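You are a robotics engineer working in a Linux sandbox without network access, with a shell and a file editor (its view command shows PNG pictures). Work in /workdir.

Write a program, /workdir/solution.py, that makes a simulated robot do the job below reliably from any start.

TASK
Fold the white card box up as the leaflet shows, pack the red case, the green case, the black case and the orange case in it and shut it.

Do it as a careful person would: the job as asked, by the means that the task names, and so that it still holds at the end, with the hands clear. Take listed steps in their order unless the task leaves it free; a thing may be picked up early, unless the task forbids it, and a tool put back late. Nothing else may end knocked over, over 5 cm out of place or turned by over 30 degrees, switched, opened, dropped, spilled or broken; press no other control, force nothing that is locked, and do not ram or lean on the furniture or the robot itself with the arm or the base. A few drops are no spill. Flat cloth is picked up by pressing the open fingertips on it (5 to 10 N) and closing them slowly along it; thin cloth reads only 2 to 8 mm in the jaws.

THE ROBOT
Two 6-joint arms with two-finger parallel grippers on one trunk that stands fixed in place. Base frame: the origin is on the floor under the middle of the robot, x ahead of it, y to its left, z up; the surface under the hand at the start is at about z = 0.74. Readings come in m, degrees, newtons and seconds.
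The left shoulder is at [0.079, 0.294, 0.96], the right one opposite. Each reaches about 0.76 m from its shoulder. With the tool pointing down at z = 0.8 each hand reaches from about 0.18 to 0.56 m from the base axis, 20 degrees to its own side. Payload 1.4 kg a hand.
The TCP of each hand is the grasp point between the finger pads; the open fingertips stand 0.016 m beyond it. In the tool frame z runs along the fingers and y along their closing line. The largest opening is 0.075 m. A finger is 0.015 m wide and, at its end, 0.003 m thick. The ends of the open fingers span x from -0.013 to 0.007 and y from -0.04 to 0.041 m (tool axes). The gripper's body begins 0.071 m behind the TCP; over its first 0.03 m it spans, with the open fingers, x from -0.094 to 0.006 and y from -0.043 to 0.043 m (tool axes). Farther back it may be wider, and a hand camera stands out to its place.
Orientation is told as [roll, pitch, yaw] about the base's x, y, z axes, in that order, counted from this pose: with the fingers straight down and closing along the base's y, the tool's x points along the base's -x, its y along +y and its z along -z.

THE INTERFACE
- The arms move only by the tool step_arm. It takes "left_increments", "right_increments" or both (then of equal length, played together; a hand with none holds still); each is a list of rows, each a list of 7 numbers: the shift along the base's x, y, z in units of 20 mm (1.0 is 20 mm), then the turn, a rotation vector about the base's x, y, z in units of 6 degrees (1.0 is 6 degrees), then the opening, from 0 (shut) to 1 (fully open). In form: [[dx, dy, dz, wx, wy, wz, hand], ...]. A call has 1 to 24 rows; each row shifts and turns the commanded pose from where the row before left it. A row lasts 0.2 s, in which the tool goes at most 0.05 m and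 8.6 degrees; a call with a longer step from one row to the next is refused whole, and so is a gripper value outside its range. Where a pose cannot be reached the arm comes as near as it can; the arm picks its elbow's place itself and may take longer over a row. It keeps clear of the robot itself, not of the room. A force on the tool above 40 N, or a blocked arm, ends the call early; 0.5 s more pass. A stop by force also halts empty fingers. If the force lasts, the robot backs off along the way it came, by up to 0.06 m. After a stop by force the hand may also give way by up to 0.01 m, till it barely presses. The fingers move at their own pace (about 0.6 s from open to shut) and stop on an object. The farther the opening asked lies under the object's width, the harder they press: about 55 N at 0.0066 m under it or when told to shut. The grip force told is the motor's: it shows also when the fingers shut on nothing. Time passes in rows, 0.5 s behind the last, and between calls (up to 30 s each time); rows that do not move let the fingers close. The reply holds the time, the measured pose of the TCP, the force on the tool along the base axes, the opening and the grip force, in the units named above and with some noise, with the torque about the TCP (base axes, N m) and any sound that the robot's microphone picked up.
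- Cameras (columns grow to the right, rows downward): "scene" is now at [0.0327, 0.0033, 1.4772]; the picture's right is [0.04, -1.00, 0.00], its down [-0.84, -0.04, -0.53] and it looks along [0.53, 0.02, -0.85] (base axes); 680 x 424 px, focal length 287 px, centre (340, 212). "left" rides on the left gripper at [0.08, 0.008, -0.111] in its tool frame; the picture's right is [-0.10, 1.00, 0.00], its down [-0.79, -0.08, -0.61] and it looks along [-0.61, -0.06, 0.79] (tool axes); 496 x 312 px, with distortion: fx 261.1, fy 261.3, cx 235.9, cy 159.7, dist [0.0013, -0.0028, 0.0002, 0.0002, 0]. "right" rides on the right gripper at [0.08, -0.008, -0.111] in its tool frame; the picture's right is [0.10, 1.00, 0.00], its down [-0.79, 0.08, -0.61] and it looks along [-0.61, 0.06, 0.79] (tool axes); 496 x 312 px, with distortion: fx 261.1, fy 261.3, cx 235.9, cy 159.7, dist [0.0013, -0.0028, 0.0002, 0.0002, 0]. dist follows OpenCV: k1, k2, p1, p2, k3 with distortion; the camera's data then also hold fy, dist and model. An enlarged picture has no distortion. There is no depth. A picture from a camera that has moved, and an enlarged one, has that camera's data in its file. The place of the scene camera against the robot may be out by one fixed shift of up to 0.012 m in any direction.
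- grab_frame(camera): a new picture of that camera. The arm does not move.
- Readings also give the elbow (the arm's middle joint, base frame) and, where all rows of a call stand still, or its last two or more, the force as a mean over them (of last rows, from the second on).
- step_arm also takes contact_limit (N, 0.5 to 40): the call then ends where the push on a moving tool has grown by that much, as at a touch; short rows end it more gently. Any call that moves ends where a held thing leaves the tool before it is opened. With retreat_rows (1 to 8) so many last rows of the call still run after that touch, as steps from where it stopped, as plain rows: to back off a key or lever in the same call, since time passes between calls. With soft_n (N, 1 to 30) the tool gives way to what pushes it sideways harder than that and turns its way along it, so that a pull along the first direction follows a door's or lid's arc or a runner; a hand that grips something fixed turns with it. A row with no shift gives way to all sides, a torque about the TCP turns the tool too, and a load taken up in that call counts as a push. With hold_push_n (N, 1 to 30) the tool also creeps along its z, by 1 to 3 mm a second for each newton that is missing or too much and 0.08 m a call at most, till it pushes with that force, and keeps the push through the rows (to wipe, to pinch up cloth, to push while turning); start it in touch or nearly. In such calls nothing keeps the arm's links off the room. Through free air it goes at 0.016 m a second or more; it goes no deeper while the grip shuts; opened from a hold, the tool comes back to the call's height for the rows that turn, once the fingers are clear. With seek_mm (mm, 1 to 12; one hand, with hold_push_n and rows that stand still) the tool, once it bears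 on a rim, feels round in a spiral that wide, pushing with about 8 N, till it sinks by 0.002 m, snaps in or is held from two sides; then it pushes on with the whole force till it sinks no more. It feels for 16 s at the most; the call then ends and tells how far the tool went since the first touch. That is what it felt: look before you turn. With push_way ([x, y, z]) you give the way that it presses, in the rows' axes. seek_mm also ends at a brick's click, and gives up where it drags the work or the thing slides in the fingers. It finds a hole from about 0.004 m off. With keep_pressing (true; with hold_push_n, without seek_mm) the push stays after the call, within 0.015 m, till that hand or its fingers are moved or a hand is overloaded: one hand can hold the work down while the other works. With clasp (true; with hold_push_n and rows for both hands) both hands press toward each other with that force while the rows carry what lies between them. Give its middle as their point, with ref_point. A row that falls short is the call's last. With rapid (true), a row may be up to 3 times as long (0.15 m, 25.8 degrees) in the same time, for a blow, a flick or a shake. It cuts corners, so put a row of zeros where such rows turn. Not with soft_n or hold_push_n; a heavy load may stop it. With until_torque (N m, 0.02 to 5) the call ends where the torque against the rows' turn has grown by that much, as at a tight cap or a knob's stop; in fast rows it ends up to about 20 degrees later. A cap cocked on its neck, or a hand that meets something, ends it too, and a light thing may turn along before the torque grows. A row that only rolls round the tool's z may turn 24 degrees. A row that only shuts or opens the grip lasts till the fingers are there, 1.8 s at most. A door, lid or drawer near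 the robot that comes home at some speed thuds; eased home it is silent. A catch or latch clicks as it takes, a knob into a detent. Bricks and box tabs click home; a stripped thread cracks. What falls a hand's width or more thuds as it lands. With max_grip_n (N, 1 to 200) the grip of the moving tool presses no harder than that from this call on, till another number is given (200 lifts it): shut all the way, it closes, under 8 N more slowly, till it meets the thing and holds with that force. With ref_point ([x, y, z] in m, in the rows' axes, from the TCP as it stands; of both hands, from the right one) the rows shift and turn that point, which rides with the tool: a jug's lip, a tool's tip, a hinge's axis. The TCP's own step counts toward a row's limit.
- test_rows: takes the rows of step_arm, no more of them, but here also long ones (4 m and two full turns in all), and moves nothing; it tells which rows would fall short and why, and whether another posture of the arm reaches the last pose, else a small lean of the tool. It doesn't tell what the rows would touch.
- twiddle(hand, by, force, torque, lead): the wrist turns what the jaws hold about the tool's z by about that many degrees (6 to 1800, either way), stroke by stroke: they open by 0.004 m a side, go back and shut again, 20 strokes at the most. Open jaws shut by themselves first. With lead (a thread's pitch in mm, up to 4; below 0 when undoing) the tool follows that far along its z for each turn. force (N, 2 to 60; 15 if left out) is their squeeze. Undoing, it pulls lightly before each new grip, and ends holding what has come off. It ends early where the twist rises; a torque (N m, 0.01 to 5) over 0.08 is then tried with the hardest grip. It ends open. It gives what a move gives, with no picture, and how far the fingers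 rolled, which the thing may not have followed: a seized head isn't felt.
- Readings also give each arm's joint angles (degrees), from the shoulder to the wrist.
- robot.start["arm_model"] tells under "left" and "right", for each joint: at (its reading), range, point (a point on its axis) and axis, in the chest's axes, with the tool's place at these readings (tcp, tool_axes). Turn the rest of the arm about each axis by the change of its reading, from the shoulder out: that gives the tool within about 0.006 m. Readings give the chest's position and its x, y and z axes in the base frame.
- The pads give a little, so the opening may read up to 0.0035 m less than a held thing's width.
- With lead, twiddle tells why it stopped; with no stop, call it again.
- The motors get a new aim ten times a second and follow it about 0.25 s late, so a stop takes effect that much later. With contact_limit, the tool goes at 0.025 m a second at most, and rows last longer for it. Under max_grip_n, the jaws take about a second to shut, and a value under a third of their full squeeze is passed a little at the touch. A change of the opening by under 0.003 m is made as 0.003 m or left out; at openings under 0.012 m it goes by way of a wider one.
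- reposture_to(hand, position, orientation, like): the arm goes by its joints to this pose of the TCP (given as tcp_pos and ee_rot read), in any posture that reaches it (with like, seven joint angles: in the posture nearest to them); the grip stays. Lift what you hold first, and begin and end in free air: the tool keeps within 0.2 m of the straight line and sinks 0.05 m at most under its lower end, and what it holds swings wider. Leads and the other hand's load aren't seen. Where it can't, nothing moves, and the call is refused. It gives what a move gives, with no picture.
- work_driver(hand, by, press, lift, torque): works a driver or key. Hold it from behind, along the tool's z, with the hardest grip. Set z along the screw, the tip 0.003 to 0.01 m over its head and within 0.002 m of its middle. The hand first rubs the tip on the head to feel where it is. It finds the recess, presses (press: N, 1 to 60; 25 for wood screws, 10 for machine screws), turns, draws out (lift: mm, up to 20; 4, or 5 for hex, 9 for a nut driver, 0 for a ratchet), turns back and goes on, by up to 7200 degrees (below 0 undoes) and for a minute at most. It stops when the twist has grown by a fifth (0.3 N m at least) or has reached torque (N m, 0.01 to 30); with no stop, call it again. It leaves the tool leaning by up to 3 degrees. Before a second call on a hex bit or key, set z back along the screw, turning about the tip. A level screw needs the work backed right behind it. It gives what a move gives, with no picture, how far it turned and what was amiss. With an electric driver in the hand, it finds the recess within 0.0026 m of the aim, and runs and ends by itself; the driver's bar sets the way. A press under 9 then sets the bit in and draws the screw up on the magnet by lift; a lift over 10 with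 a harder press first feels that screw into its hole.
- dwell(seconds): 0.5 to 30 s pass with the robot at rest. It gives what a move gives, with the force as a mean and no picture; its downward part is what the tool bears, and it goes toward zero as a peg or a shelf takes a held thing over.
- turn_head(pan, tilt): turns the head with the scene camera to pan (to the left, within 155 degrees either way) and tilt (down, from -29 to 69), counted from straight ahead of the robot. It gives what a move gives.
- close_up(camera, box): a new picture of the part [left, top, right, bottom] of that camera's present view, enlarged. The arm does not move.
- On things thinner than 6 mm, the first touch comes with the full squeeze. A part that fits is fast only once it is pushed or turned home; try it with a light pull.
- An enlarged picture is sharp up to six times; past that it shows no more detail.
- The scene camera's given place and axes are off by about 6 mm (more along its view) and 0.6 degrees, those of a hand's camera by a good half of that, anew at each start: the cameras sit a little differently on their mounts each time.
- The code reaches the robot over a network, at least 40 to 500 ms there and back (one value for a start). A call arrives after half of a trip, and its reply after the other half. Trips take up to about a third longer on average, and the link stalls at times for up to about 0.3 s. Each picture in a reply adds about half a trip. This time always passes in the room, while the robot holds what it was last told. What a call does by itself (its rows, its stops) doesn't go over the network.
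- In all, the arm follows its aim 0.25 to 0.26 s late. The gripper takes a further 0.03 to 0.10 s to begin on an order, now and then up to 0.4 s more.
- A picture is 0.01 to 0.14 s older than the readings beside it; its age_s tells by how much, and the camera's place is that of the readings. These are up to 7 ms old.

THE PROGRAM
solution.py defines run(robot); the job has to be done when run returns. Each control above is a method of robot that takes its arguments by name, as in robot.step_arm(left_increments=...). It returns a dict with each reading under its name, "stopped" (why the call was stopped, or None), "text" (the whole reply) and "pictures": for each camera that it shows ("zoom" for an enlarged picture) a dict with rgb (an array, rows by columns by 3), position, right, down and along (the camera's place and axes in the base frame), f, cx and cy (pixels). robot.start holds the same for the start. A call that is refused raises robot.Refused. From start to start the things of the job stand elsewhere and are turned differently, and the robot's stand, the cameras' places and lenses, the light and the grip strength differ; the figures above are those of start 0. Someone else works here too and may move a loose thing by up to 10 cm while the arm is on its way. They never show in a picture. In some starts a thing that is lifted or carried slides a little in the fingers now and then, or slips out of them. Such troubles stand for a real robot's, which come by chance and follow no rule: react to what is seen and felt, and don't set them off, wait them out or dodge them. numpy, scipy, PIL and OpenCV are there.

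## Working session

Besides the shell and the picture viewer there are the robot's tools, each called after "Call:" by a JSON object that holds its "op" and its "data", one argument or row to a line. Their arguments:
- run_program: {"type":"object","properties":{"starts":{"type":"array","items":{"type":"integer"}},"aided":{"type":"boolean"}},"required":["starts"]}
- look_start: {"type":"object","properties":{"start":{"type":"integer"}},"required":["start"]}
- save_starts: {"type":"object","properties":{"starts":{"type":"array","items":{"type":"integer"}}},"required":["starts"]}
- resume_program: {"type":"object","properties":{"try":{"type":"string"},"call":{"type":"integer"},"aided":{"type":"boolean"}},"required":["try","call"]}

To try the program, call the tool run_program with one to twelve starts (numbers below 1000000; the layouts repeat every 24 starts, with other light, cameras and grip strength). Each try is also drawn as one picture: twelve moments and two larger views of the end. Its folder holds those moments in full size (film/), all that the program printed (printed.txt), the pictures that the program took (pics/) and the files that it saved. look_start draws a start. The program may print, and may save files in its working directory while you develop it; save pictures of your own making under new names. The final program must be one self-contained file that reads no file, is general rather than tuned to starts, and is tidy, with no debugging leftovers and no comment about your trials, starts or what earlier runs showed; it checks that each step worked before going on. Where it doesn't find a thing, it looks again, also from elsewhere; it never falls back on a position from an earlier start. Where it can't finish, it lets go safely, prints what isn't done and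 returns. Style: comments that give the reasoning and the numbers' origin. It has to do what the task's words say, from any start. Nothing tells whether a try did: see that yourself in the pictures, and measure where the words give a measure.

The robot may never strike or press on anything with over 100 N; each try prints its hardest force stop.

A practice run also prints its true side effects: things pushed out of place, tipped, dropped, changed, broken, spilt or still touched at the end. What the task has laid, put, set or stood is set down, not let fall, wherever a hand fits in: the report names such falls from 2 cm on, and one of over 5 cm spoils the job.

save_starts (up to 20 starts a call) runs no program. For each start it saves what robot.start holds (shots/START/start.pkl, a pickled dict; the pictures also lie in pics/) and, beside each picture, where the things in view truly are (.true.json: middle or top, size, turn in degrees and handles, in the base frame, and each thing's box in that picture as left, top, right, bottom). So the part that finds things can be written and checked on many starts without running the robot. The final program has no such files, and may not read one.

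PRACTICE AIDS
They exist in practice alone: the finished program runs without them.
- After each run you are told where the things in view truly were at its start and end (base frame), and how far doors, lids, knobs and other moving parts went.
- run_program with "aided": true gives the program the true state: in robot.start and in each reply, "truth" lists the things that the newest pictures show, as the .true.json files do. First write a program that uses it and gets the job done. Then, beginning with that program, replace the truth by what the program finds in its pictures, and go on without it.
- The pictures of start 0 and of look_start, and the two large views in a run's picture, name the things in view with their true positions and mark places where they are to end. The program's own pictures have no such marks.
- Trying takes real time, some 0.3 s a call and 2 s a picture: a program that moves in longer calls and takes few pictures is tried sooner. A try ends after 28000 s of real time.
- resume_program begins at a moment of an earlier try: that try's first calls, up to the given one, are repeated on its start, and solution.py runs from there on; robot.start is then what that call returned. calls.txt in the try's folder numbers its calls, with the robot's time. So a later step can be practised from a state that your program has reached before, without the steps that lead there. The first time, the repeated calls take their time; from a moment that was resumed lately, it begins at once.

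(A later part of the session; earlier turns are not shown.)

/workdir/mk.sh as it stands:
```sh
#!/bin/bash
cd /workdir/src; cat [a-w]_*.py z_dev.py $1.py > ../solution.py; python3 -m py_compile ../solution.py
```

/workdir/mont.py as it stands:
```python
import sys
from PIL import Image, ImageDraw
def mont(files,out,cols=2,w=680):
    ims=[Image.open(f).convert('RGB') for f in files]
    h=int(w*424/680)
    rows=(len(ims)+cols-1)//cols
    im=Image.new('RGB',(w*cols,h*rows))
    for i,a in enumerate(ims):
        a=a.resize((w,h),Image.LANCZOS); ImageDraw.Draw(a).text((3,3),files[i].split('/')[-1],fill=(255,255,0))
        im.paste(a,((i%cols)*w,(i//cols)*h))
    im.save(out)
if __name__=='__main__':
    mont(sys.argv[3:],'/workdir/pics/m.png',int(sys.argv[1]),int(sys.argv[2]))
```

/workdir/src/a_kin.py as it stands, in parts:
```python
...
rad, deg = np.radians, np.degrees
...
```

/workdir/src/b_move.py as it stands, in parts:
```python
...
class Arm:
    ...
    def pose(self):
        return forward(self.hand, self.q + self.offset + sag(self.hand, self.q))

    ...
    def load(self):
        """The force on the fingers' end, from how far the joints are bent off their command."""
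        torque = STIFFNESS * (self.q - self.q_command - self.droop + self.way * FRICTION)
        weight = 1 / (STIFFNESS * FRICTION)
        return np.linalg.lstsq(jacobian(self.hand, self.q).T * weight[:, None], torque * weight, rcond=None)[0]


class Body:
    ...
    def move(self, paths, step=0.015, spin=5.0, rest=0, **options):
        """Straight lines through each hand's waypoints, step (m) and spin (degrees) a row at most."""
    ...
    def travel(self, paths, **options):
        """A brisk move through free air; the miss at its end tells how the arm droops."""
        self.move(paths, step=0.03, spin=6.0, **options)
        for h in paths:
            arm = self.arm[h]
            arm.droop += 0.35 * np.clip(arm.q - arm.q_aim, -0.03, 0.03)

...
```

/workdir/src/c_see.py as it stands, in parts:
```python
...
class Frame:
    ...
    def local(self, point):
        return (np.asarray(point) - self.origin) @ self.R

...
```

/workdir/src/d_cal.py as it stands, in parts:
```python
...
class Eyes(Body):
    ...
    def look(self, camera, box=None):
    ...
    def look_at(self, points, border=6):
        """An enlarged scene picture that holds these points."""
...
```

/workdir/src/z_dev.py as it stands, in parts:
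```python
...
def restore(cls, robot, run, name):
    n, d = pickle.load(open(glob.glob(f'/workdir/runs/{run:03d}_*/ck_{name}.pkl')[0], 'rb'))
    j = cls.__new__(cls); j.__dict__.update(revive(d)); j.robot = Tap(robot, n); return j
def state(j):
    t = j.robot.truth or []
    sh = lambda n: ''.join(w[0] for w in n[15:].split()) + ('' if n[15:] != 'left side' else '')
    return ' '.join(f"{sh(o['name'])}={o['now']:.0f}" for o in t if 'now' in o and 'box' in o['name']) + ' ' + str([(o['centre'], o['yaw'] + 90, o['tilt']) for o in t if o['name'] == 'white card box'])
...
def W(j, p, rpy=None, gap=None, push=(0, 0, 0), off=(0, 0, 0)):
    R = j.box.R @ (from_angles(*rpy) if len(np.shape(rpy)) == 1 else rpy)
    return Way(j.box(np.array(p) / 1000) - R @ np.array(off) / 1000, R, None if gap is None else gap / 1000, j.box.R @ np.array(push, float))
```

Call:
{"op": "resume_program", "data": {
  "try": "009_start11",
  "call": 35,
  "aided": true
}}

```text
start 11: the program ran to its end; ended at 101 s after 19 calls; force stops 0; side effects: order box is still touched; picture: runs/010_start11/film.png
truly, at the start (base frame, m): white card box middle [0.408, -0.022, 0.741], turned -95.0 degrees; red case middle [0.374, 0.252, 0.749], turned 41.0 degrees; white card box inside top [0.41, -0.022, 0.743], turned -95.0 degrees; green case middle [0.328, 0.166, 0.749], turned -9.0 degrees; black case middle [0.371, -0.205, 0.749], turned 134.0 degrees; orange case middle [0.516, -0.233, 0.749], turned -113.0 degrees; white card box left front ear middle [0.332, 0.093, 0.741], turned to -0.0 degrees (shut 90.0, open 0.0); white card box left side middle [0.417, 0.086, 0.741], turned to 0.0 degrees (shut 90.0, open 0.0); white card box wall top middle [0.3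, -0.013, 0.741], turned to -0.0 degrees (shut 90.0, open 0.0); white card box right front ear middle [0.315, -0.123, 0.741], turned to -0.0 degrees (shut 90.0, open 0.0); white card box front wall middle [0.325, -0.015, 0.741], turned to -0.0 degrees (shut 90.0, open 0.0); white card box inner wall middle [0.276, -0.011, 0.741], turned to 0.0 degrees (shut 90.0, open 0.0); white card box right side middle [0.4, -0.13, 0.741], turned to 0.0 degrees (shut 90.0, open 0.0); white card box left back ear middle [0.499, 0.079, 0.741], turned to 0.0 degrees (shut 90.0, open 0.0); slim brass core middle [0.34, -0.33, 0.751], turned -90.0 degrees; white card box back wall middle [0.491, -0.028, 0.741], turned to -0.0 degrees (shut 90.0, open 0.0)
truly, at the end (base frame, m): white card box middle [0.408, -0.022, 0.741], turned -95.0 degrees; red case middle [0.374, 0.252, 0.749], turned 41.0 degrees; white card box inside top [0.41, -0.022, 0.743], turned -95.0 degrees; green case middle [0.328, 0.166, 0.749], turned -9.0 degrees; black case middle [0.371, -0.205, 0.749], turned 134.0 degrees; orange case middle [0.516, -0.233, 0.749], turned -113.0 degrees; white card box left side middle [0.417, 0.086, 0.742], turned to 1.2 degrees (shut 90.0, open 0.0); white card box right side middle [0.4, -0.13, 0.741], turned to 0.0 degrees (shut 90.0, open 0.0); white card box left front ear middle [0.332, 0.093, 0.742], turned to 0.0 degrees (shut 90.0, open 0.0); white card box front wall middle [0.325, -0.015, 0.741], turned to -0.0 degrees (shut 90.0, open 0.0); white card box left back ear middle [0.499, 0.079, 0.742], turned to 0.0 degrees (shut 90.0, open 0.0); white card box back wall middle [0.491, -0.028, 0.741], turned to 0.0 degrees (shut 90.0, open 0.0); white card box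 right back ear middle [0.482, -0.136, 0.741], turned to 0.0 degrees (shut 90.0, open 0.0); white card box right front ear middle [0.315, -0.123, 0.742], turned to -0.0 degrees (shut 90.0, open 0.0); white card box wall top middle [0.3, -0.013, 0.742], turned to -0.0 degrees (shut 90.0, open 0.0); white card box inner wall middle [0.276, -0.011, 0.742], turned to -0.0 degrees (shut 90.0, open 0.0)
truly, parts that move: white card box left front ear turns from 90 (shut) to 0 (open) degrees: -0 at the start, -0 to -0 on the way, 0 at the end; white card box left side turns from 90 (shut) to 0 (open) degrees: 0 at the start, 0 to 1.2 on the way, 1.2 at the end; white card box wall top turns from 90 (shut) to 0 (open) degrees: -0 at the start, -0 to -0 on the way, -0 at the end; white card box right front ear turns from 90 (shut) to 0 (open) degrees: -0 at the start, -0 to -0 on the way, -0 at the end; white card box front wall turns from 90 (shut) to 0 (open) degrees: -0 at the start, -0 to -0 on the way, -0 at the end; white card box inner wall turns from 90 (shut) to 0 (open) degrees: 0 at the start, 0 to 0 on the way, -0 at the end; white card box right side turns from 90 (shut) to 0 (open) degrees: 0 at the start, 0 to 0 on the way, 0 at the end; white card box left back ear turns from 90 (shut) to 0 (open) degrees: 0 at the start, 0 to 0 on the way, 0 at the end
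down l: [ -2.35 108.58   5.88] miss[-2.35 -0.44 -0.88] load[-0.14 -0.42  0.85] gap60.5 r: [ -2.02 -39.82   0.96] miss[-2.02  0.18 -0.04] load[-0.23  0.1   7.6 ] gap0.0
a0 53.5 ls=0 rs=0 lbe=0 lfe=-0 fw=-0 bw=0 rbe=0 rfe=-0 wt=-0 iw=-0 [([0.408, -0.022, 0.741], -5.0, 0)]
in l: [-0.54 97.77  6.82] miss[-0.54 -2.25  0.05] load[-0.02  1.92  0.72] gap60.8 r: [ -1.91 -39.91   1.07] miss[-1.91  0.09  0.07] load[-0.21  0.09  7.64] gap0.0
a1 55.3 ls=-0 rs=0 lbe=0 lfe=0 fw=-0 bw=0 rbe=0 rfe=-0 wt=-0 iw=-0 [([0.408, -0.022, 0.741], -5.0, 0)]
lift l: [ 1.46 90.65 17.05] miss[ 1.46 -7.38  1.28] load[ 0.04  0.64 -0.53] gap60.5 r: [ -1.91 -39.81   1.07] miss[-1.91  0.19  0.07] load[-0.22  0.1   7.63] gap0.0
a2 57.2 ls=1 rs=0 lbe=0 lfe=0 fw=-0 bw=0 rbe=0 rfe=-0 wt=-0 iw=-0 [([0.408, -0.022, 0.741], -5.0, 0)]
90 l: [-0.78 58.14 32.67] miss[-0.78 -0.88  0.9 ] load[ 0.02 -0.4  -0.24] gap60.5 r: [ -1.93 -39.81   1.06] miss[-1.93  0.19  0.06] load[-0.25  0.01  7.91] gap0.0
a3 60.4 ls=1 rs=0 fw=-0 bw=0 lbe=0 rbe=0 rfe=-0 lfe=0 wt=-0 iw=-0 [([0.408, -0.022, 0.741], -5.0, 0)]
rel l: [ -1.47 101.86  29.22] miss[-1.47  0.83 -2.54] load[-0.14  0.01 -0.82] gap60.5 r: [ -1.93 -39.81   1.06] miss[-1.93  0.19  0.06] load[-0.25  0.01  7.91] gap0.0
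a4 62.5 ls=1 rs=0 lfe=0 fw=-0 lbe=0 bw=0 rbe=0 rfe=-0 wt=-0 iw=-0 [([0.408, -0.022, 0.741], -5.0, 0)]
a5 73.6 ls=1 rs=0 lfe=0 fw=-0 lbe=0 bw=0 rbe=0 rfe=-0 wt=-0 iw=-0 [([0.408, -0.022, 0.741], -5.0, 0)]
135 l: [-0.99 35.73 31.03] miss[-0.99 -0.29  1.27] load[-0.09 -0.11  0.14] gap60.5 r: [ -1.93 -39.81   1.06] miss[-1.93  0.19  0.06] load[-0.25  0.01  7.91] gap0.0
a6 76.5 rs=0 ls=1 fw=-0 bw=0 rbe=0 rfe=-0 lbe=0 wt=-0 lfe=0 iw=-0 [([0.408, -0.022, 0.741], -5.0, 0)]
rel l: [-2.35 96.87 29.03] miss[-2.35  0.85 -2.73] load[-0.03 -0.4  -2.07] gap60.5 r: [ -1.93 -39.81   1.06] miss[-1.93  0.19  0.06] load[-0.25  0.01  7.91] gap0.0
a7 79.0 ls=1 rs=0 lfe=0 fw=-0 lbe=0 bw=0 rbe=0 rfe=-0 wt=-0 iw=-0 [([0.408, -0.022, 0.741], -5.0, 0)]
a8 100.2 ls=1 rs=0 lfe=0 fw=-0 lbe=0 bw=0 rbe=0 rfe=-0 wt=-0 iw=-0 [([0.408, -0.022, 0.741], -5.0, 0)]
```

```bash
cd /workdir; R=$(ls -d runs/* | tail -1); python3 mont.py 3 453 $R/a?.png
```

```text
(no output)
```

View /workdir/pics/m.png

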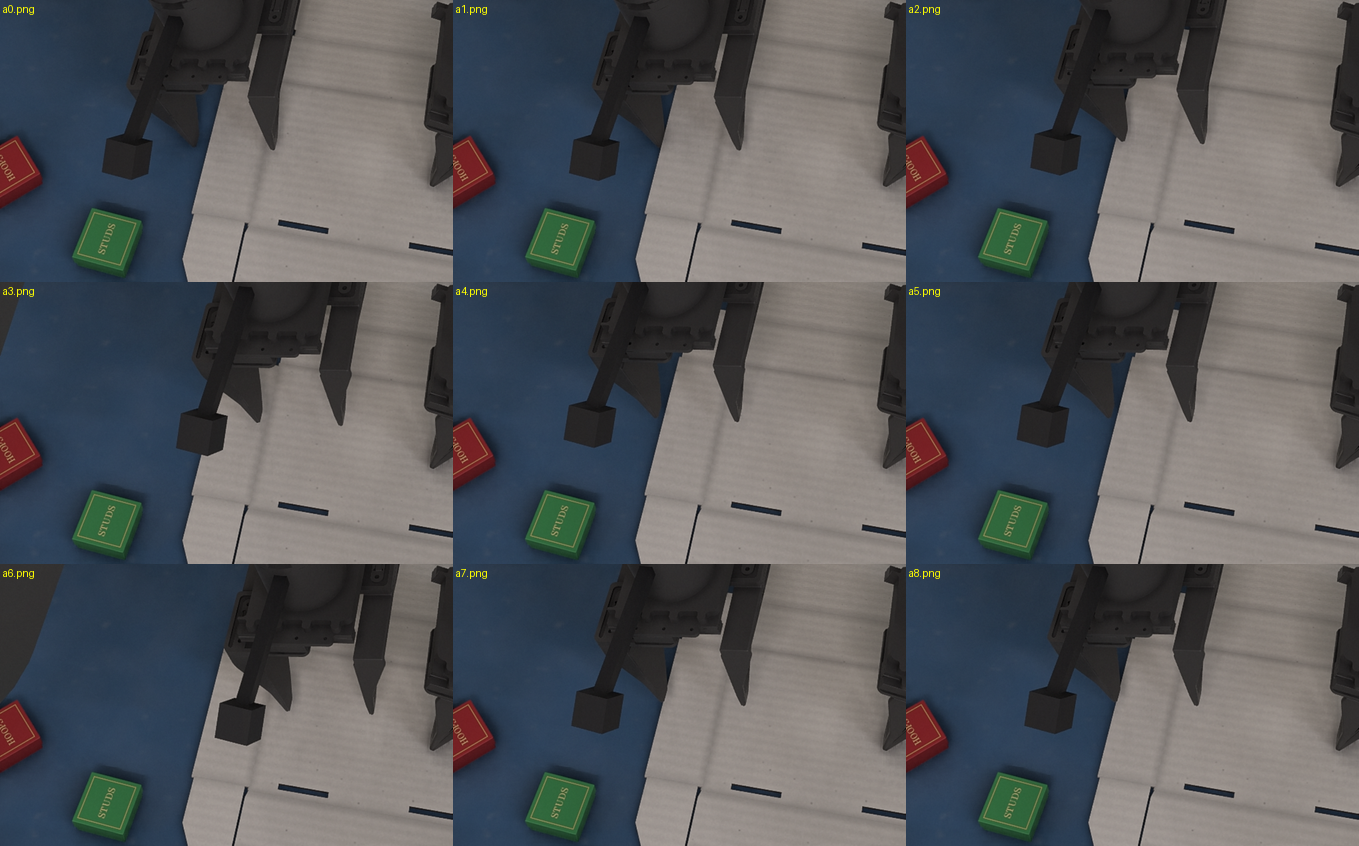

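```bash
cd /workdir/src; cat >> z_dev.py <<'EOF'
def ang(j, name, at=(0, 0, .02), r=.05, save=None):
    v = j.look_at(j.box(np.array(at) + np.array([[r, r, 0], [-r, -r, 0]])), 0)
    if save: Image.fromarray(v.rgb).save(save + '.png')
    return ([o['now'] for o in j.robot.truth if o['name'] == 'white card box ' + name] or [None])[0]
EOF
cat > x1.py <<'EOF'
def run(robot):
    j = restore(Eyes, robot, 9, 'cal')
    RR = (15, 0, 0)
    j.travel({'right': W(j, (0, -40, 40), RR, 0), 'left': W(j, (0, 130, 50), (0, 0, 0), 60)})
    j.move({'right': [W(j, (0, -40, 2), RR, 0), W(j, (0, -40, 1), RR, 0, (0, 0, -12))]}, step=.01)
    k = 0
    for RL, gap, off in (((-5, 0, 0), 60, (0, 30, 0)), ((-30, 0, 0), 60, (0, 30, 0)), ((-45, 0, 0), 60, (0, 30, 0)), ((-30, 0, 0), 0, (0, 0, 0)), ((0, 20, -90), 0, (-6, 0, 0)), ((0, 5, -90), 0, (-6, 0, 0))):
        if RL[2]: RL = (0, -RL[1], -90)
        L = lambda v, z, push=(0, 0, 0): W(j, (0, v, z), RL, gap, push, off)
        try: j.travel({'left': L(140, 50)})
        except Trouble as e: print(e); continue
        for f in (3, 6):
            j.move({'left': [L(140, 20), L(138, 0), L(138, -1, (0, 0, -2))]}, step=.01)
            j.move({'left': L(129, -1, (0, -f, -2))}, step=.003, rest=1)
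            p, R = j.arm['left'].pose(); p0 = j.box.local(p + R @ off / 1000) * 1000; l0 = j.arm['left'].load() @ j.box.R
            a0 = ang(j, 'left side', (0, .11, .01))
            j.move({'left': [L(129, 0, (0, -f, 0)), L(128, 7, (0, -f * .7, 0))]}, step=.002)
            p, R = j.arm['left'].pose(); p1 = j.box.local(p + R @ off / 1000) * 1000
            a1 = ang(j, 'left side', (0, .11, .01), save=f'b{k:02d}'); k += 1
            j.move({'left': [L(132, 8), L(145, 8), L(145, 50)]}, step=.01)
            a2 = ang(j, 'left side', (0, .11, .01))
            print(RL, gap, f, p0, l0, a0, p1, a1, a2)
            if a2 > 2:
                j.move({'left': [L(100, 50), L(115, 20), L(122, 0, (0, 0, -3)), L(122, 20), L(140, 20)]}, step=.01)
                print('  flat', ang(j, 'left side', (0, .11, .01)))
    print(state(j))
EOF
../mk.sh x1
```

```text
(no output)
```

Call:
{"op": "resume_program", "data": {
  "try": "009_start11",
  "call": 35,
  "aided": true
}}

```text
start 11: the program ran to its end; ended at 167 s after 92 calls; force stops 0; side effects: order box is still touched; picture: runs/011_start11/film.png
truly, at the start (base frame, m): white card box middle [0.408, -0.022, 0.741], turned -95.0 degrees; red case middle [0.374, 0.252, 0.749], turned 41.0 degrees; white card box inside top [0.41, -0.022, 0.743], turned -95.0 degrees; green case middle [0.328, 0.166, 0.749], turned -9.0 degrees; black case middle [0.371, -0.205, 0.749], turned 134.0 degrees; orange case middle [0.516, -0.233, 0.749], turned -113.0 degrees; white card box left front ear middle [0.332, 0.093, 0.741], turned to -0.0 degrees (shut 90.0, open 0.0); white card box left side middle [0.417, 0.086, 0.741], turned to 0.0 degrees (shut 90.0, open 0.0); white card box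 wall top middle [0.3, -0.013, 0.741], turned to -0.0 degrees (shut 90.0, open 0.0); white card box right front ear middle [0.315, -0.123, 0.741], turned to -0.0 degrees (shut 90.0, open 0.0); white card box front wall middle [0.325, -0.015, 0.741], turned to -0.0 degrees (shut 90.0, open 0.0); white card box inner wall middle [0.276, -0.011, 0.741], turned to 0.0 degrees (shut 90.0, open 0.0); white card box right side middle [0.4, -0.13, 0.741], turned to 0.0 degrees (shut 90.0, open 0.0); white card box left back ear middle [0.499, 0.079, 0.741], turned to 0.0 degrees (shut 90.0, open 0.0); slim brass core middle [0.34, -0.33, 0.751], turned -90.0 degrees; white card box back wall middle [0.491, -0.028, 0.741], turned to -0.0 degrees (shut 90.0, open 0.0)
truly, at the end (base frame, m): white card box middle [0.408, -0.022, 0.741], turned -95.0 degrees; red case middle [0.374, 0.252, 0.749], turned 41.0 degrees; white card box inside top [0.41, -0.022, 0.743], turned -95.0 degrees; green case middle [0.328, 0.166, 0.749], turned -9.0 degrees; black case middle [0.371, -0.205, 0.749], turned 134.0 degrees; orange case middle [0.516, -0.233, 0.749], turned -113.0 degrees; white card box right side middle [0.4, -0.13, 0.741], turned to 0.0 degrees (shut 90.0, open 0.0); white card box left side middle [0.417, 0.086, 0.742], turned to 0.3 degrees (shut 90.0, open 0.0); white card box front wall middle [0.325, -0.015, 0.742], turned to -0.0 degrees (shut 90.0, open 0.0); white card box back wall middle [0.491, -0.029, 0.741], turned to 0.0 degrees (shut 90.0, open 0.0); white card box right front ear middle [0.315, -0.123, 0.742], turned to 0.0 degrees (shut 90.0, open 0.0); white card box right back ear middle [0.482, -0.136, 0.742], turned to 0.0 degrees (shut 90.0, open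 0.0); white card box left front ear middle [0.332, 0.093, 0.742], turned to 0.0 degrees (shut 90.0, open 0.0); white card box left back ear middle [0.499, 0.079, 0.742], turned to 0.0 degrees (shut 90.0, open 0.0); white card box wall top middle [0.301, -0.013, 0.742], turned to -0.0 degrees (shut 90.0, open 0.0); white card box inner wall middle [0.276, -0.011, 0.742], turned to -0.0 degrees (shut 90.0, open 0.0)
truly, parts that move: white card box left front ear turns from 90 (shut) to 0 (open) degrees: -0 at the start, -0 to -0 on the way, 0 at the end; white card box left side turns from 90 (shut) to 0 (open) degrees: 0 at the start, 0 to 4.6 on the way, 0.3 at the end; white card box wall top turns from 90 (shut) to 0 (open) degrees: -0 at the start, -0 to -0 on the way, -0 at the end; white card box right front ear turns from 90 (shut) to 0 (open) degrees: -0 at the start, -0 to -0 on the way, 0 at the end; white card box front wall turns from 90 (shut) to 0 (open) degrees: -0 at the start, -0 to -0 on the way, -0 at the end; white card box inner wall turns from 90 (shut) to 0 (open) degrees: 0 at the start, 0 to 0 on the way, -0 at the end; white card box right side turns from 90 (shut) to 0 (open) degrees: 0 at the start, 0 to 0 on the way, 0 at the end; white card box left back ear turns from 90 (shut) to 0 (open) degrees: 0 at the start, 0 to 0 on the way, 0 at the end
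(-5, 0, 0) 60 3 [ -1.93 126.15  -1.64] [-0.34  2.53  2.42] -0.0 [ -1.32 126.45   2.75] 4.0 1.1
(-5, 0, 0) 60 6 [ -1.92 124.64  -1.67] [-0.29  5.02  2.22] 1.1 [ -1.47 125.41   2.22] 4.6 1.2
(-30, 0, 0) 60 3 [ -1.95 127.02  -1.02] [-0.19  2.28  1.14] 0.2 [ -0.22 119.39   7.88] 0.3 0.3
(-30, 0, 0) 60 6 [ -0.83 125.98  -0.97] [0.24 4.81 1.14] 0.1 [  1.69 105.58  13.8 ] -0.0 -0.0
(-45, 0, 0) 60 3 [ -0.22 127.63  -1.41] [0.18 2.26 1.53] -0.0 [ -4.61 124.34   4.36] 0.0 0.0
(-45, 0, 0) 60 6 [ -2.73 126.6   -0.97] [0.11 5.05 1.82] -0.0 [ -5.11 116.74   9.2 ] -0.0 -0.0
(-30, 0, 0) 0 3 [ -1.82 128.93  -2.17] [-0.16  2.6   0.8 ] -0.0 [ -0.89 120.88   6.39] -0.0 -0.0
(-30, 0, 0) 0 6 [ -0.5  127.96  -2.07] [0.31 5.29 1.48] -0.0 [ -1.07 110.58  11.82] 0.0 0.0
(0, -20, -90) 0 3 [  0.08 123.91   1.74] [-0.21  2.41  2.71] -0.0 [  2.46 116.08   9.97] -0.0 -0.0
(0, -20, -90) 0 6 [  1.77 117.74   4.08] [-0.22  4.33  2.98] -0.0 [  3.01 102.99  12.48] -0.0 -0.0
(0, -5, -90) 0 3 [ -1.55 127.86  -0.68] [-0.15  2.81  2.27] -0.0 [  3.35 116.31   8.21] 0.2 0.2
(0, -5, -90) 0 6 [  0.39 126.87  -0.5 ] [-0.43  5.5   2.63] 0.3 [  4.16 105.33   9.49] 0.3 0.3
rs=0 ls=0 fw=-0 bw=0 rfe=0 rbe=0 lfe=0 lbe=0 wt=-0 iw=-0 [([0.408, -0.022, 0.741], -5.0, 0)]
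```

```bash
cd /workdir/src; cat > x1.py <<'EOF'
def run(robot):
    j = restore(Eyes, robot, 9, 'cal')
    RR = (15, 0, 0); RL = (-4, 0, 0)
    L = lambda v, z, push=(0, 0, 0): W(j, (0, v, z - 1.7), RL, 70, push, (0, 35, 0))
    def arc(a, f, r=43): a = rad(a); return L(84 + r * np.cos(a), r * np.sin(a), (0, -f * np.cos(a), -f * np.sin(a)))
    def sn(n):
        p, R = j.arm['left'].pose(); p1 = j.box.local(p + R @ [0, .035, 0]) * 1000
        print(n, j.robot.t, p1, j.arm['left'].load() @ j.box.R, ang(j, 'left side', (0, .09, .02), save=n))
    j.travel({'right': W(j, (0, -60, 40), RR, 0), 'left': L(140, 40)})
    j.move({'right': [W(j, (0, -60, 2), RR, 0), W(j, (0, -60, 1), RR, 0, (0, 0, -12))], 'left': [L(138, 0), L(138, -1, (0, 0, -2))]}, step=.01)
    j.move({'left': L(127, 0, (0, -4, -2))}, step=.003); sn('a0')
    j.move({'left': [arc(0, 4), arc(10, 4), arc(20, 3.5)]}, step=.003); sn('a1')
    j.move({'left': [arc(30, 3), arc(45, 2)]}, step=.004); sn('a2')
    j.move({'left': [L(100, 30), L(84, 30)]}, step=.005); sn('a3')
    j.move({'left': L(135, 20)}, step=.01); sn('a4')
    j.robot.dwell(seconds=10); sn('a5')
    j.move({'left': [L(84, 25), L(62, 25)]}, step=.008); sn('a6')
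    j.move({'left': [L(84, 25), L(125, 24)]}, step=.01); sn('a7')
    j.robot.dwell(seconds=20); sn('a8')
    j.move({'left': [L(84, 25), L(62, 25), L(55, 12)]}, step=.008); sn('a9')
    j.move({'left': [L(62, 25), L(84, 25), L(125, 24)]}, step=.01); sn('aa')
    j.robot.dwell(seconds=20); sn('ab')
    j.robot.dwell(seconds=30); sn('ac')
EOF
../mk.sh x1
```

```text
(no output)
```

Call:
{"op": "resume_program", "data": {
  "try": "009_start11",
  "call": 35,
  "aided": true
}}

```text
start 11: the program ran to its end; ended at 161 s after 28 calls; force stops 0; side effects: order box is still touched; picture: runs/012_start11/film.png
truly, at the start (base frame, m): white card box middle [0.408, -0.022, 0.741], turned -95.0 degrees; red case middle [0.374, 0.252, 0.749], turned 41.0 degrees; white card box inside top [0.41, -0.022, 0.743], turned -95.0 degrees; green case middle [0.328, 0.166, 0.749], turned -9.0 degrees; black case middle [0.371, -0.205, 0.749], turned 134.0 degrees; orange case middle [0.516, -0.233, 0.749], turned -113.0 degrees; white card box left front ear middle [0.332, 0.093, 0.741], turned to -0.0 degrees (shut 90.0, open 0.0); white card box left side middle [0.417, 0.086, 0.741], turned to 0.0 degrees (shut 90.0, open 0.0); white card box wall top middle [0.3, -0.013, 0.741], turned to -0.0 degrees (shut 90.0, open 0.0); white card box right front ear middle [0.315, -0.123, 0.741], turned to -0.0 degrees (shut 90.0, open 0.0); white card box front wall middle [0.325, -0.015, 0.741], turned to -0.0 degrees (shut 90.0, open 0.0); white card box inner wall middle [0.276, -0.011, 0.741], turned to 0.0 degrees (shut 90.0, open 0.0); white card box right side middle [0.4, -0.13, 0.741], turned to 0.0 degrees (shut 90.0, open 0.0); white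 card box left back ear middle [0.499, 0.079, 0.741], turned to 0.0 degrees (shut 90.0, open 0.0); slim brass core middle [0.34, -0.33, 0.751], turned -90.0 degrees; white card box back wall middle [0.491, -0.028, 0.741], turned to -0.0 degrees (shut 90.0, open 0.0)
truly, at the end (base frame, m): white card box middle [0.408, -0.022, 0.741], turned -95.0 degrees; red case middle [0.374, 0.252, 0.749], turned 41.0 degrees; white card box inside top [0.41, -0.022, 0.743], turned -95.0 degrees; green case middle [0.328, 0.166, 0.749], turned -9.0 degrees; black case middle [0.371, -0.205, 0.749], turned 134.0 degrees; orange case middle [0.516, -0.233, 0.749], turned -113.0 degrees; white card box left side middle [0.417, 0.086, 0.742], turned to 0.5 degrees (shut 90.0, open 0.0); white card box right side middle [0.4, -0.13, 0.741], turned to 0.0 degrees (shut 90.0, open 0.0); white card box left front ear middle [0.332, 0.093, 0.742], turned to -0.0 degrees (shut 90.0, open 0.0); white card box left back ear middle [0.499, 0.079, 0.742], turned to 0.0 degrees (shut 90.0, open 0.0); white card box right back ear middle [0.482, -0.136, 0.741], turned to 0.0 degrees (shut 90.0, open 0.0); white card box right front ear middle [0.315, -0.123, 0.742], turned to -0.0 degrees (shut 90.0, open 0.0); white card box front wall middle [0.325, -0.015, 0.742], turned to -0.0 degrees (shut 90.0, open 0.0); white card box back wall middle [0.491, -0.028, 0.741], turned to 0.0 degrees (shut 90.0, open 0.0); white card box wall top middle [0.301, -0.013, 0.742], turned to -0.0 degrees (shut 90.0, open 0.0); white card box inner wall middle [0.276, -0.011, 0.742], turned to -0.0 degrees (shut 90.0, open 0.0)
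truly, parts that move: white card box left front ear turns from 90 (shut) to 0 (open) degrees: -0 at the start, -0 to -0 on the way, -0 at the end; white card box left side turns from 90 (shut) to 0 (open) degrees: 0 at the start, 0 to 5.1 on the way, 0.5 at the end; white card box wall top turns from 90 (shut) to 0 (open) degrees: -0 at the start, -0 to -0 on the way, -0 at the end; white card box right front ear turns from 90 (shut) to 0 (open) degrees: -0 at the start, -0 to -0 on the way, -0 at the end; white card box front wall turns from 90 (shut) to 0 (open) degrees: -0 at the start, -0 to -0 on the way, -0 at the end; white card box inner wall turns from 90 (shut) to 0 (open) degrees: 0 at the start, 0 to 0 on the way, -0 at the end; white card box right side turns from 90 (shut) to 0 (open) degrees: 0 at the start, 0 to 0 on the way, 0 at the end; white card box left back ear turns from 90 (shut) to 0 (open) degrees: 0 at the start, 0 to 0 on the way, 0 at the end
a0 54.9 [ -2.12 124.64  -1.63] [-0.33  3.67  2.21] -0.0
a1 57.4 [ -1.92 124.77   3.39] [-0.01  2.67 -2.05] 5.1
a2 59.5 [  0.02 106.83  24.02] [-0.17  0.1   0.41] 0.6
a3 62.0 [-0.78 82.43 27.81] [-0.17 -0.23  0.17] 0.6
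a4 64.2 [ -3.05 134.81  16.3 ] [-0.3  -0.12 -1.23] 0.6
a5 75.3 [ -3.05 134.81  16.3 ] [-0.3  -0.12 -1.23] 0.6
a6 78.4 [-1.03 61.22 23.5 ] [-0.12  0.05 -0.26] 0.6
a7 81.1 [ -1.74 125.43  19.6 ] [-0.21  0.16 -0.77] 0.6
a8 102.2 [ -1.74 125.43  19.6 ] [-0.21  0.16 -0.77] 0.6
a9 105.7 [-0.38 54.35 10.79] [ 0.07 -0.15 -1.  ] 0.6
aa 108.8 [ -1.58 126.26  19.01] [-0.1   0.1  -1.31] 0.6
ab 129.9 [ -1.58 126.26  19.01] [-0.1   0.1  -1.31] 0.6
ac 161.0 [ -1.58 126.26  19.01] [-0.1   0.1  -1.31] 0.5
```

```bash
cd /workdir; R=$(ls -d runs/* | tail -1); python3 mont.py 4 340 $R/a[0-9ab].png
```

```text
(no output)
```

View /workdir/pics/m.png

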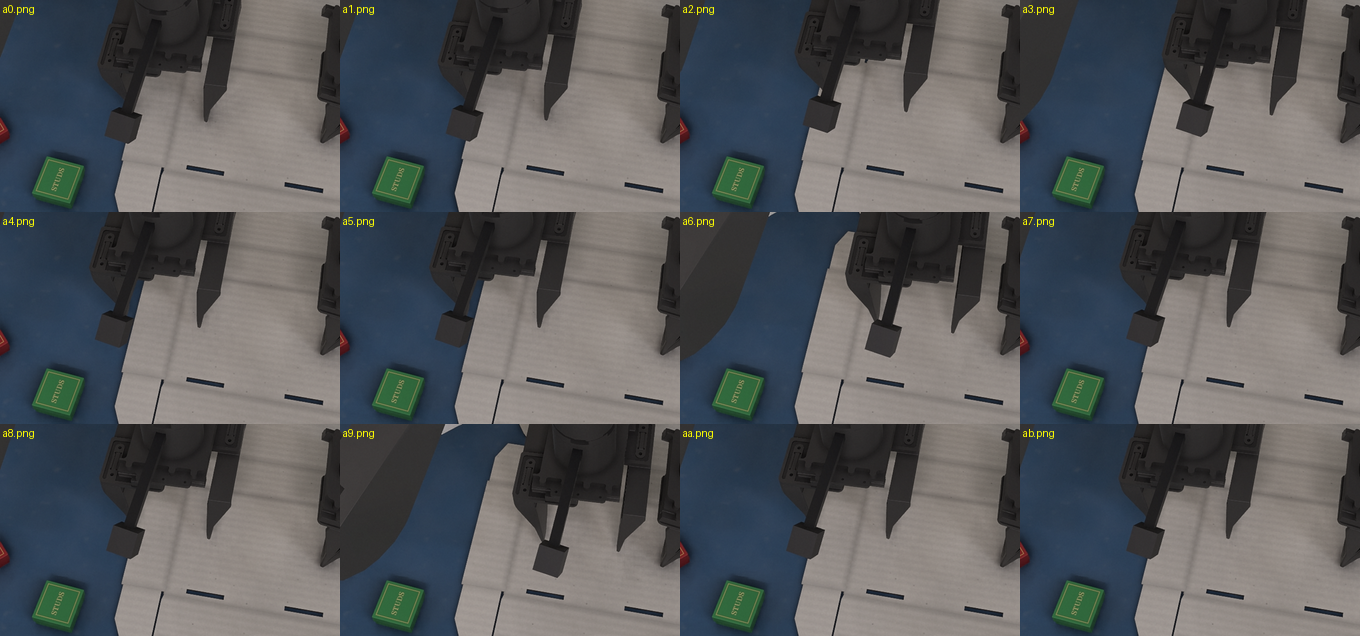

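```bash
cd /workdir/src; cat > x1.py <<'EOF'
def run(robot):
    j = restore(Eyes, robot, 9, 'cal')
    RR = (25, 0, 0)
    def L(v, z, push=(0, 0, 0), t=4): return W(j, (0, v, z - 1.7), (-t, 0, 0), 50, push, (0, 25, 0))
    def arc(a, f, t=4, r=43): a = rad(a); return L(82 + r * np.cos(a), r * np.sin(a), (0, -f * np.cos(a), -f * np.sin(a)), t)
    def sn(n, pic=True):
        p, R = j.arm['left'].pose(); p1 = j.box.local(p + R @ [0, .025, 0]) * 1000
        a = ang(j, 'left side', (0, .09, .02), save=n if pic else None)
        print(n, j.robot.t, p1, j.arm['left'].load() @ j.box.R, a, [(o['centre'], o['tilt']) for o in j.robot.truth if o['name'] == 'white card box']); return a
    j.travel({'right': W(j, (0, -20, 40), RR, 0), 'left': L(140, 40)})
    j.move({'right': [W(j, (0, -20, 2), RR, 0), W(j, (0, -20, 1), RR, 0, (0, 0, -18))], 'left': [L(138, 0), L(138, -1, (0, 0, -2))]}, step=.01)
    j.move({'left': L(125, 0, (0, -9, -2))}, step=.003); sn('a0')
    for a, f, t in ((5, 9, 4), (10, 9, 6), (15, 9, 8), (20, 9, 12), (25, 8, 16), (30, 7, 20), (40, 5, 24), (50, 4, 24)):
        j.move({'left': arc(a, f, t)}, step=.002); r = sn(f'b{a}', a % 20 == 0)
    if r < 10: return
    j.move({'left': [L(95, 30, t=15), L(80, 28, (0, -2, 0))]}, step=.005); sn('c3')
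    j.move({'left': L(120, 22)}, step=.01); sn('c4')
    j.robot.dwell(seconds=10); sn('c5')
    j.move({'left': [L(84, 22), L(60, 22, (0, -2, -2))]}, step=.008); sn('c6')
    j.move({'left': [L(84, 25), L(115, 24)]}, step=.01); sn('c7')
    j.robot.dwell(seconds=20); sn('c8')
    j.robot.dwell(seconds=30); sn('c9')
EOF
../mk.sh x1
```

```text
(no output)
```

Call:
{"op": "resume_program", "data": {
  "try": "009_start11",
  "call": 35,
  "aided": true
}}

```text
start 11: the program ran to its end; ended at 69 s after 20 calls; force stops 0; side effects: order box is still touched; picture: runs/013_start11/film.png
truly, at the start (base frame, m): white card box middle [0.408, -0.022, 0.741], turned -95.0 degrees; red case middle [0.374, 0.252, 0.749], turned 41.0 degrees; white card box inside top [0.41, -0.022, 0.743], turned -95.0 degrees; green case middle [0.328, 0.166, 0.749], turned -9.0 degrees; black case middle [0.371, -0.205, 0.749], turned 134.0 degrees; orange case middle [0.516, -0.233, 0.749], turned -113.0 degrees; white card box left front ear middle [0.332, 0.093, 0.741], turned to -0.0 degrees (shut 90.0, open 0.0); white card box left side middle [0.417, 0.086, 0.741], turned to 0.0 degrees (shut 90.0, open 0.0); white card box wall top middle [0.3, -0.013, 0.741], turned to -0.0 degrees (shut 90.0, open 0.0); white card box right front ear middle [0.315, -0.123, 0.741], turned to -0.0 degrees (shut 90.0, open 0.0); white card box front wall middle [0.325, -0.015, 0.741], turned to -0.0 degrees (shut 90.0, open 0.0); white card box inner wall middle [0.276, -0.011, 0.741], turned to 0.0 degrees (shut 90.0, open 0.0); white card box right side middle [0.4, -0.13, 0.741], turned to 0.0 degrees (shut 90.0, open 0.0); white card box left back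 ear middle [0.499, 0.079, 0.741], turned to 0.0 degrees (shut 90.0, open 0.0); slim brass core middle [0.34, -0.33, 0.751], turned -90.0 degrees; white card box back wall middle [0.491, -0.028, 0.741], turned to -0.0 degrees (shut 90.0, open 0.0)
truly, at the end (base frame, m): white card box middle [0.408, -0.022, 0.741], turned -95.0 degrees; red case middle [0.374, 0.252, 0.749], turned 41.0 degrees; white card box inside top [0.41, -0.022, 0.743], turned -95.0 degrees; green case middle [0.328, 0.166, 0.749], turned -9.0 degrees; black case middle [0.371, -0.205, 0.749], turned 134.0 degrees; orange case middle [0.516, -0.233, 0.749], turned -113.0 degrees; white card box left side middle [0.417, 0.086, 0.742], turned to 0.1 degrees (shut 90.0, open 0.0); white card box right side middle [0.4, -0.13, 0.741], turned to 0.0 degrees (shut 90.0, open 0.0); white card box front wall middle [0.325, -0.015, 0.741], turned to -0.0 degrees (shut 90.0, open 0.0); white card box back wall middle [0.491, -0.029, 0.741], turned to 0.0 degrees (shut 90.0, open 0.0); white card box left front ear middle [0.332, 0.092, 0.742], turned to 0.0 degrees (shut 90.0, open 0.0); white card box left back ear middle [0.499, 0.079, 0.742], turned to 0.0 degrees (shut 90.0, open 0.0); white card box wall top middle [0.3, -0.013, 0.742], turned to -0.0 degrees (shut 90.0, open 0.0); white card box right back ear middle [0.482, -0.136, 0.741], turned to 0.0 degrees (shut 90.0, open 0.0); white card box right front ear middle [0.315, -0.123, 0.742], turned to -0.0 degrees (shut 90.0, open 0.0); white card box inner wall middle [0.276, -0.012, 0.742], turned to -0.0 degrees (shut 90.0, open 0.0)
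truly, parts that move: white card box left front ear turns from 90 (shut) to 0 (open) degrees: -0 at the start, -0 to -0 on the way, 0 at the end; white card box left side turns from 90 (shut) to 0 (open) degrees: 0 at the start, 0 to 7.2 on the way, 0.1 at the end; white card box wall top turns from 90 (shut) to 0 (open) degrees: -0 at the start, -0 to -0 on the way, -0 at the end; white card box right front ear turns from 90 (shut) to 0 (open) degrees: -0 at the start, -0 to -0 on the way, -0 at the end; white card box front wall turns from 90 (shut) to 0 (open) degrees: -0 at the start, -0 to -0 on the way, -0 at the end; white card box inner wall turns from 90 (shut) to 0 (open) degrees: 0 at the start, 0 to 0 on the way, -0 at the end; white card box right side turns from 90 (shut) to 0 (open) degrees: 0 at the start, 0 to 0 on the way, 0 at the end; white card box left back ear turns from 90 (shut) to 0 (open) degrees: 0 at the start, 0 to 0 on the way, 0 at the end
a0 55.8 [ -0.92 123.3   -1.24] [-0.25  8.61  3.18] -0.0 [([0.408, -0.022, 0.741], 0)]
b5 57.4 [ -0.89 123.22  -0.3 ] [-0.14  8.4   0.69] 0.3 [([0.408, -0.022, 0.741], 0)]
b10 58.9 [ -0.52 123.73  -0.3 ] [ 0.21  8.61 -1.65] 0.2 [([0.408, -0.022, 0.741], 0)]
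b15 60.4 [ -0.51 124.01  -0.31] [ 0.2   8.36 -1.3 ] 0.3 [([0.408, -0.022, 0.741], 0)]
b20 61.9 [ -0.5  124.35   1.4 ] [ 0.24  8.16 -1.38] 2.3 [([0.408, -0.022, 0.741], 0)]
b25 63.7 [ -0.9  124.85   3.04] [ 0.42  6.64 -2.72] 5.1 [([0.408, -0.022, 0.741], 0)]
b30 65.2 [ -0.82 125.37   4.61] [ 0.53  5.42 -2.85] 7.2 [([0.408, -0.022, 0.741], 0)]
b40 67.1 [  0.28 105.82  20.39] [0.14 1.12 0.72] 0.1 [([0.408, -0.022, 0.741], 0)]
b50 69.0 [ -2.81 101.13  23.15] [-0.06 -0.46 -0.1 ] 0.1 [([0.408, -0.022, 0.741], 0)]
```

```bash
cd /workdir/src; cat > x1.py <<'EOF'
def run(robot):
    j = restore(Eyes, robot, 9, 'cal')
    RR = (25, 0, 0)
    def L(v, z, push=(0, 0, 0), t=4): return W(j, (0, v, z - 1.7), (-t, 0, 0), 50, push, (0, 25, 0))
    def sn(n, pic=True):
        p, R = j.arm['left'].pose(); p1 = j.box.local(p + R @ [0, .025, 0]) * 1000
        a = ang(j, 'left side', (0, .09, .02), save=n if pic else None)
        print(n, j.robot.t, p1, j.arm['left'].load() @ j.box.R, a, [(o['centre'], o['tilt']) for o in j.robot.truth if o['name'] == 'white card box']); return a
    j.travel({'right': W(j, (0, -20, 40), RR, 0), 'left': L(140, 40)})
    j.move({'right': [W(j, (0, -20, 2), RR, 0), W(j, (0, -20, 1), RR, 0, (0, 0, -18))]}, step=.01)
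    for k, (t, f) in enumerate(((2, 7), (2, 12), (6, 12), (10, 12))):
        j.move({'left': [L(140, 30, t=t), L(138, 0, t=t), L(138, -1, (0, 0, -2), t)]}, step=.01)
        j.move({'left': L(126, 0, (0, -f, -3), t)}, step=.003)
        if k == 0: Image.fromarray(j.look('left', (280, 100, 362, 152)).rgb).save('h0.png')
        j.move({'left': [L(126, 0, (0, -f, 0), t), L(126, 6, (0, -f, 2.5), t)]}, step=.003); sn(f'a{k}', False)
        if k == 0: Image.fromarray(j.look('left', (280, 100, 362, 152)).rgb).save('h1.png')
        j.move({'left': [L(124, 14, (0, -f, 2.5), t)]}, step=.004); r = sn(f'b{k}', False)
        if k == 0: Image.fromarray(j.look('left', (280, 100, 362, 152)).rgb).save('h2.png')
        if r > 10: break
        j.move({'left': L(140, 30, t=t)})
    else: return
    j.move({'left': [L(116, 22, (0, -5, 0)), L(95, 28, (0, -3, 0)), L(80, 28, (0, -2, 0))]}, step=.005); sn('c3')
    j.move({'left': L(120, 22)}, step=.01); sn('c4')
    j.robot.dwell(seconds=10); sn('c5')
    j.move({'left': [L(84, 22), L(60, 22, (0, -2, -2))]}, step=.008); sn('c6')
    j.move({'left': [L(84, 25), L(115, 24)]}, step=.01); sn('c7')
    j.robot.dwell(seconds=20); sn('c8')
    j.robot.dwell(seconds=30); sn('c9')
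EOF
../mk.sh x1
```

```text
(no output)
```

Call:
{"op": "resume_program", "data": {
  "try": "009_start11",
  "call": 35,
  "aided": true
}}

```text
start 11: the program ran to its end; ended at 135 s after 25 calls; force stops 0; side effects: order box is still touched; picture: runs/014_start11/film.png
truly, at the start (base frame, m): white card box middle [0.408, -0.022, 0.741], turned -95.0 degrees; red case middle [0.374, 0.252, 0.749], turned 41.0 degrees; white card box inside top [0.41, -0.022, 0.743], turned -95.0 degrees; green case middle [0.328, 0.166, 0.749], turned -9.0 degrees; black case middle [0.371, -0.205, 0.749], turned 134.0 degrees; orange case middle [0.516, -0.233, 0.749], turned -113.0 degrees; white card box left front ear middle [0.332, 0.093, 0.741], turned to -0.0 degrees (shut 90.0, open 0.0); white card box left side middle [0.417, 0.086, 0.741], turned to 0.0 degrees (shut 90.0, open 0.0); white card box wall top middle [0.3, -0.013, 0.741], turned to -0.0 degrees (shut 90.0, open 0.0); white card box right front ear middle [0.315, -0.123, 0.741], turned to -0.0 degrees (shut 90.0, open 0.0); white card box front wall middle [0.325, -0.015, 0.741], turned to -0.0 degrees (shut 90.0, open 0.0); white card box inner wall middle [0.276, -0.011, 0.741], turned to 0.0 degrees (shut 90.0, open 0.0); white card box right side middle [0.4, -0.13, 0.741], turned to 0.0 degrees (shut 90.0, open 0.0); white card box left back ear middle [0.499, 0.079, 0.741], turned to 0.0 degrees (shut 90.0, open 0.0); slim brass core middle [0.34, -0.33, 0.751], turned -90.0 degrees; white card box back wall middle [0.491, -0.028, 0.741], turned to -0.0 degrees (shut 90.0, open 0.0)
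truly, at the end (base frame, m): white card box middle [0.408, -0.022, 0.741], turned -95.0 degrees; red case middle [0.374, 0.252, 0.749], turned 41.0 degrees; white card box inside top [0.41, -0.022, 0.743], turned -95.0 degrees; green case middle [0.328, 0.166, 0.749], turned -9.0 degrees; black case middle [0.371, -0.205, 0.749], turned 134.0 degrees; orange case middle [0.516, -0.233, 0.749], turned -113.0 degrees; white card box left side middle [0.417, 0.086, 0.742], turned to 0.1 degrees (shut 90.0, open 0.0); white card box right side middle [0.4, -0.13, 0.742], turned to 0.0 degrees (shut 90.0, open 0.0); white card box front wall middle [0.325, -0.015, 0.741], turned to -0.0 degrees (shut 90.0, open 0.0); white card box back wall middle [0.491, -0.028, 0.741], turned to 0.0 degrees (shut 90.0, open 0.0); white card box left front ear middle [0.332, 0.093, 0.742], turned to 0.0 degrees (shut 90.0, open 0.0); white card box left back ear middle [0.499, 0.079, 0.742], turned to 0.0 degrees (shut 90.0, open 0.0); white card box wall top middle [0.301, -0.013, 0.742], turned to -0.0 degrees (shut 90.0, open 0.0); white card box right back ear middle [0.482, -0.136, 0.742], turned to 0.0 degrees (shut 90.0, open 0.0); white card box right front ear middle [0.315, -0.123, 0.742], turned to -0.0 degrees (shut 90.0, open 0.0); white card box inner wall middle [0.276, -0.011, 0.742], turned to -0.0 degrees (shut 90.0, open 0.0)
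truly, parts that move: white card box left front ear turns from 90 (shut) to 0 (open) degrees: -0 at the start, -0 to -0 on the way, 0 at the end; white card box left side turns from 90 (shut) to 0 (open) degrees: 0 at the start, 0 to 14 on the way, 0.1 at the end; white card box wall top turns from 90 (shut) to 0 (open) degrees: -0 at the start, -0 to -0 on the way, -0 at the end; white card box right front ear turns from 90 (shut) to 0 (open) degrees: -0 at the start, -0 to -0 on the way, -0 at the end; white card box front wall turns from 90 (shut) to 0 (open) degrees: -0 at the start, -0 to -0 on the way, -0 at the end; white card box inner wall turns from 90 (shut) to 0 (open) degrees: 0 at the start, 0 to 0 on the way, -0 at the end; white card box right side turns from 90 (shut) to 0 (open) degrees: 0 at the start, 0 to 0 on the way, 0 at the end; white card box left back ear turns from 90 (shut) to 0 (open) degrees: 0 at the start, 0 to 0 on the way, 0 at the end
a0 59.2 [  1.33 123.79   4.12] [ 0.    6.51 -1.65] 5.8 [([0.408, -0.022, 0.741], 0)]
b0 61.0 [  1.5  122.97  10.44] [ 0.21  6.57 -3.15] 14.0 [([0.408, -0.022, 0.741], 0)]
c3 64.4 [ 1.71 64.89 28.47] [-0.17 -0.34  0.52] 0.1 [([0.408, -0.022, 0.741], 0)]
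c4 66.5 [ -0.48 117.03  19.22] [-0.28 -0.42  1.1 ] 0.1 [([0.408, -0.022, 0.741], 0)]
c5 77.6 [ -0.48 117.03  19.22] [-0.28 -0.42  1.1 ] 0.1 [([0.408, -0.022, 0.741], 0)]
c6 80.3 [ 0.8  49.55 15.95] [ 0.06  0.17 -0.42] 0.1 [([0.408, -0.022, 0.741], 0)]
c7 82.8 [ -2.65 114.28  19.93] [-0.3  -0.38 -0.89] 0.1 [([0.408, -0.022, 0.741], 0)]
c8 103.9 [ -2.65 114.28  19.93] [-0.3  -0.38 -0.89] 0.1 [([0.408, -0.022, 0.741], 0)]
c9 135.0 [ -2.65 114.28  19.93] [-0.3  -0.38 -0.89] 0.1 [([0.408, -0.022, 0.741], 0)]
```

```bash
cd /workdir; R=$(ls -d runs/* | tail -1); python3 mont.py 3 453 $R/[hc][0-9].png
```

```text
(no output)
```

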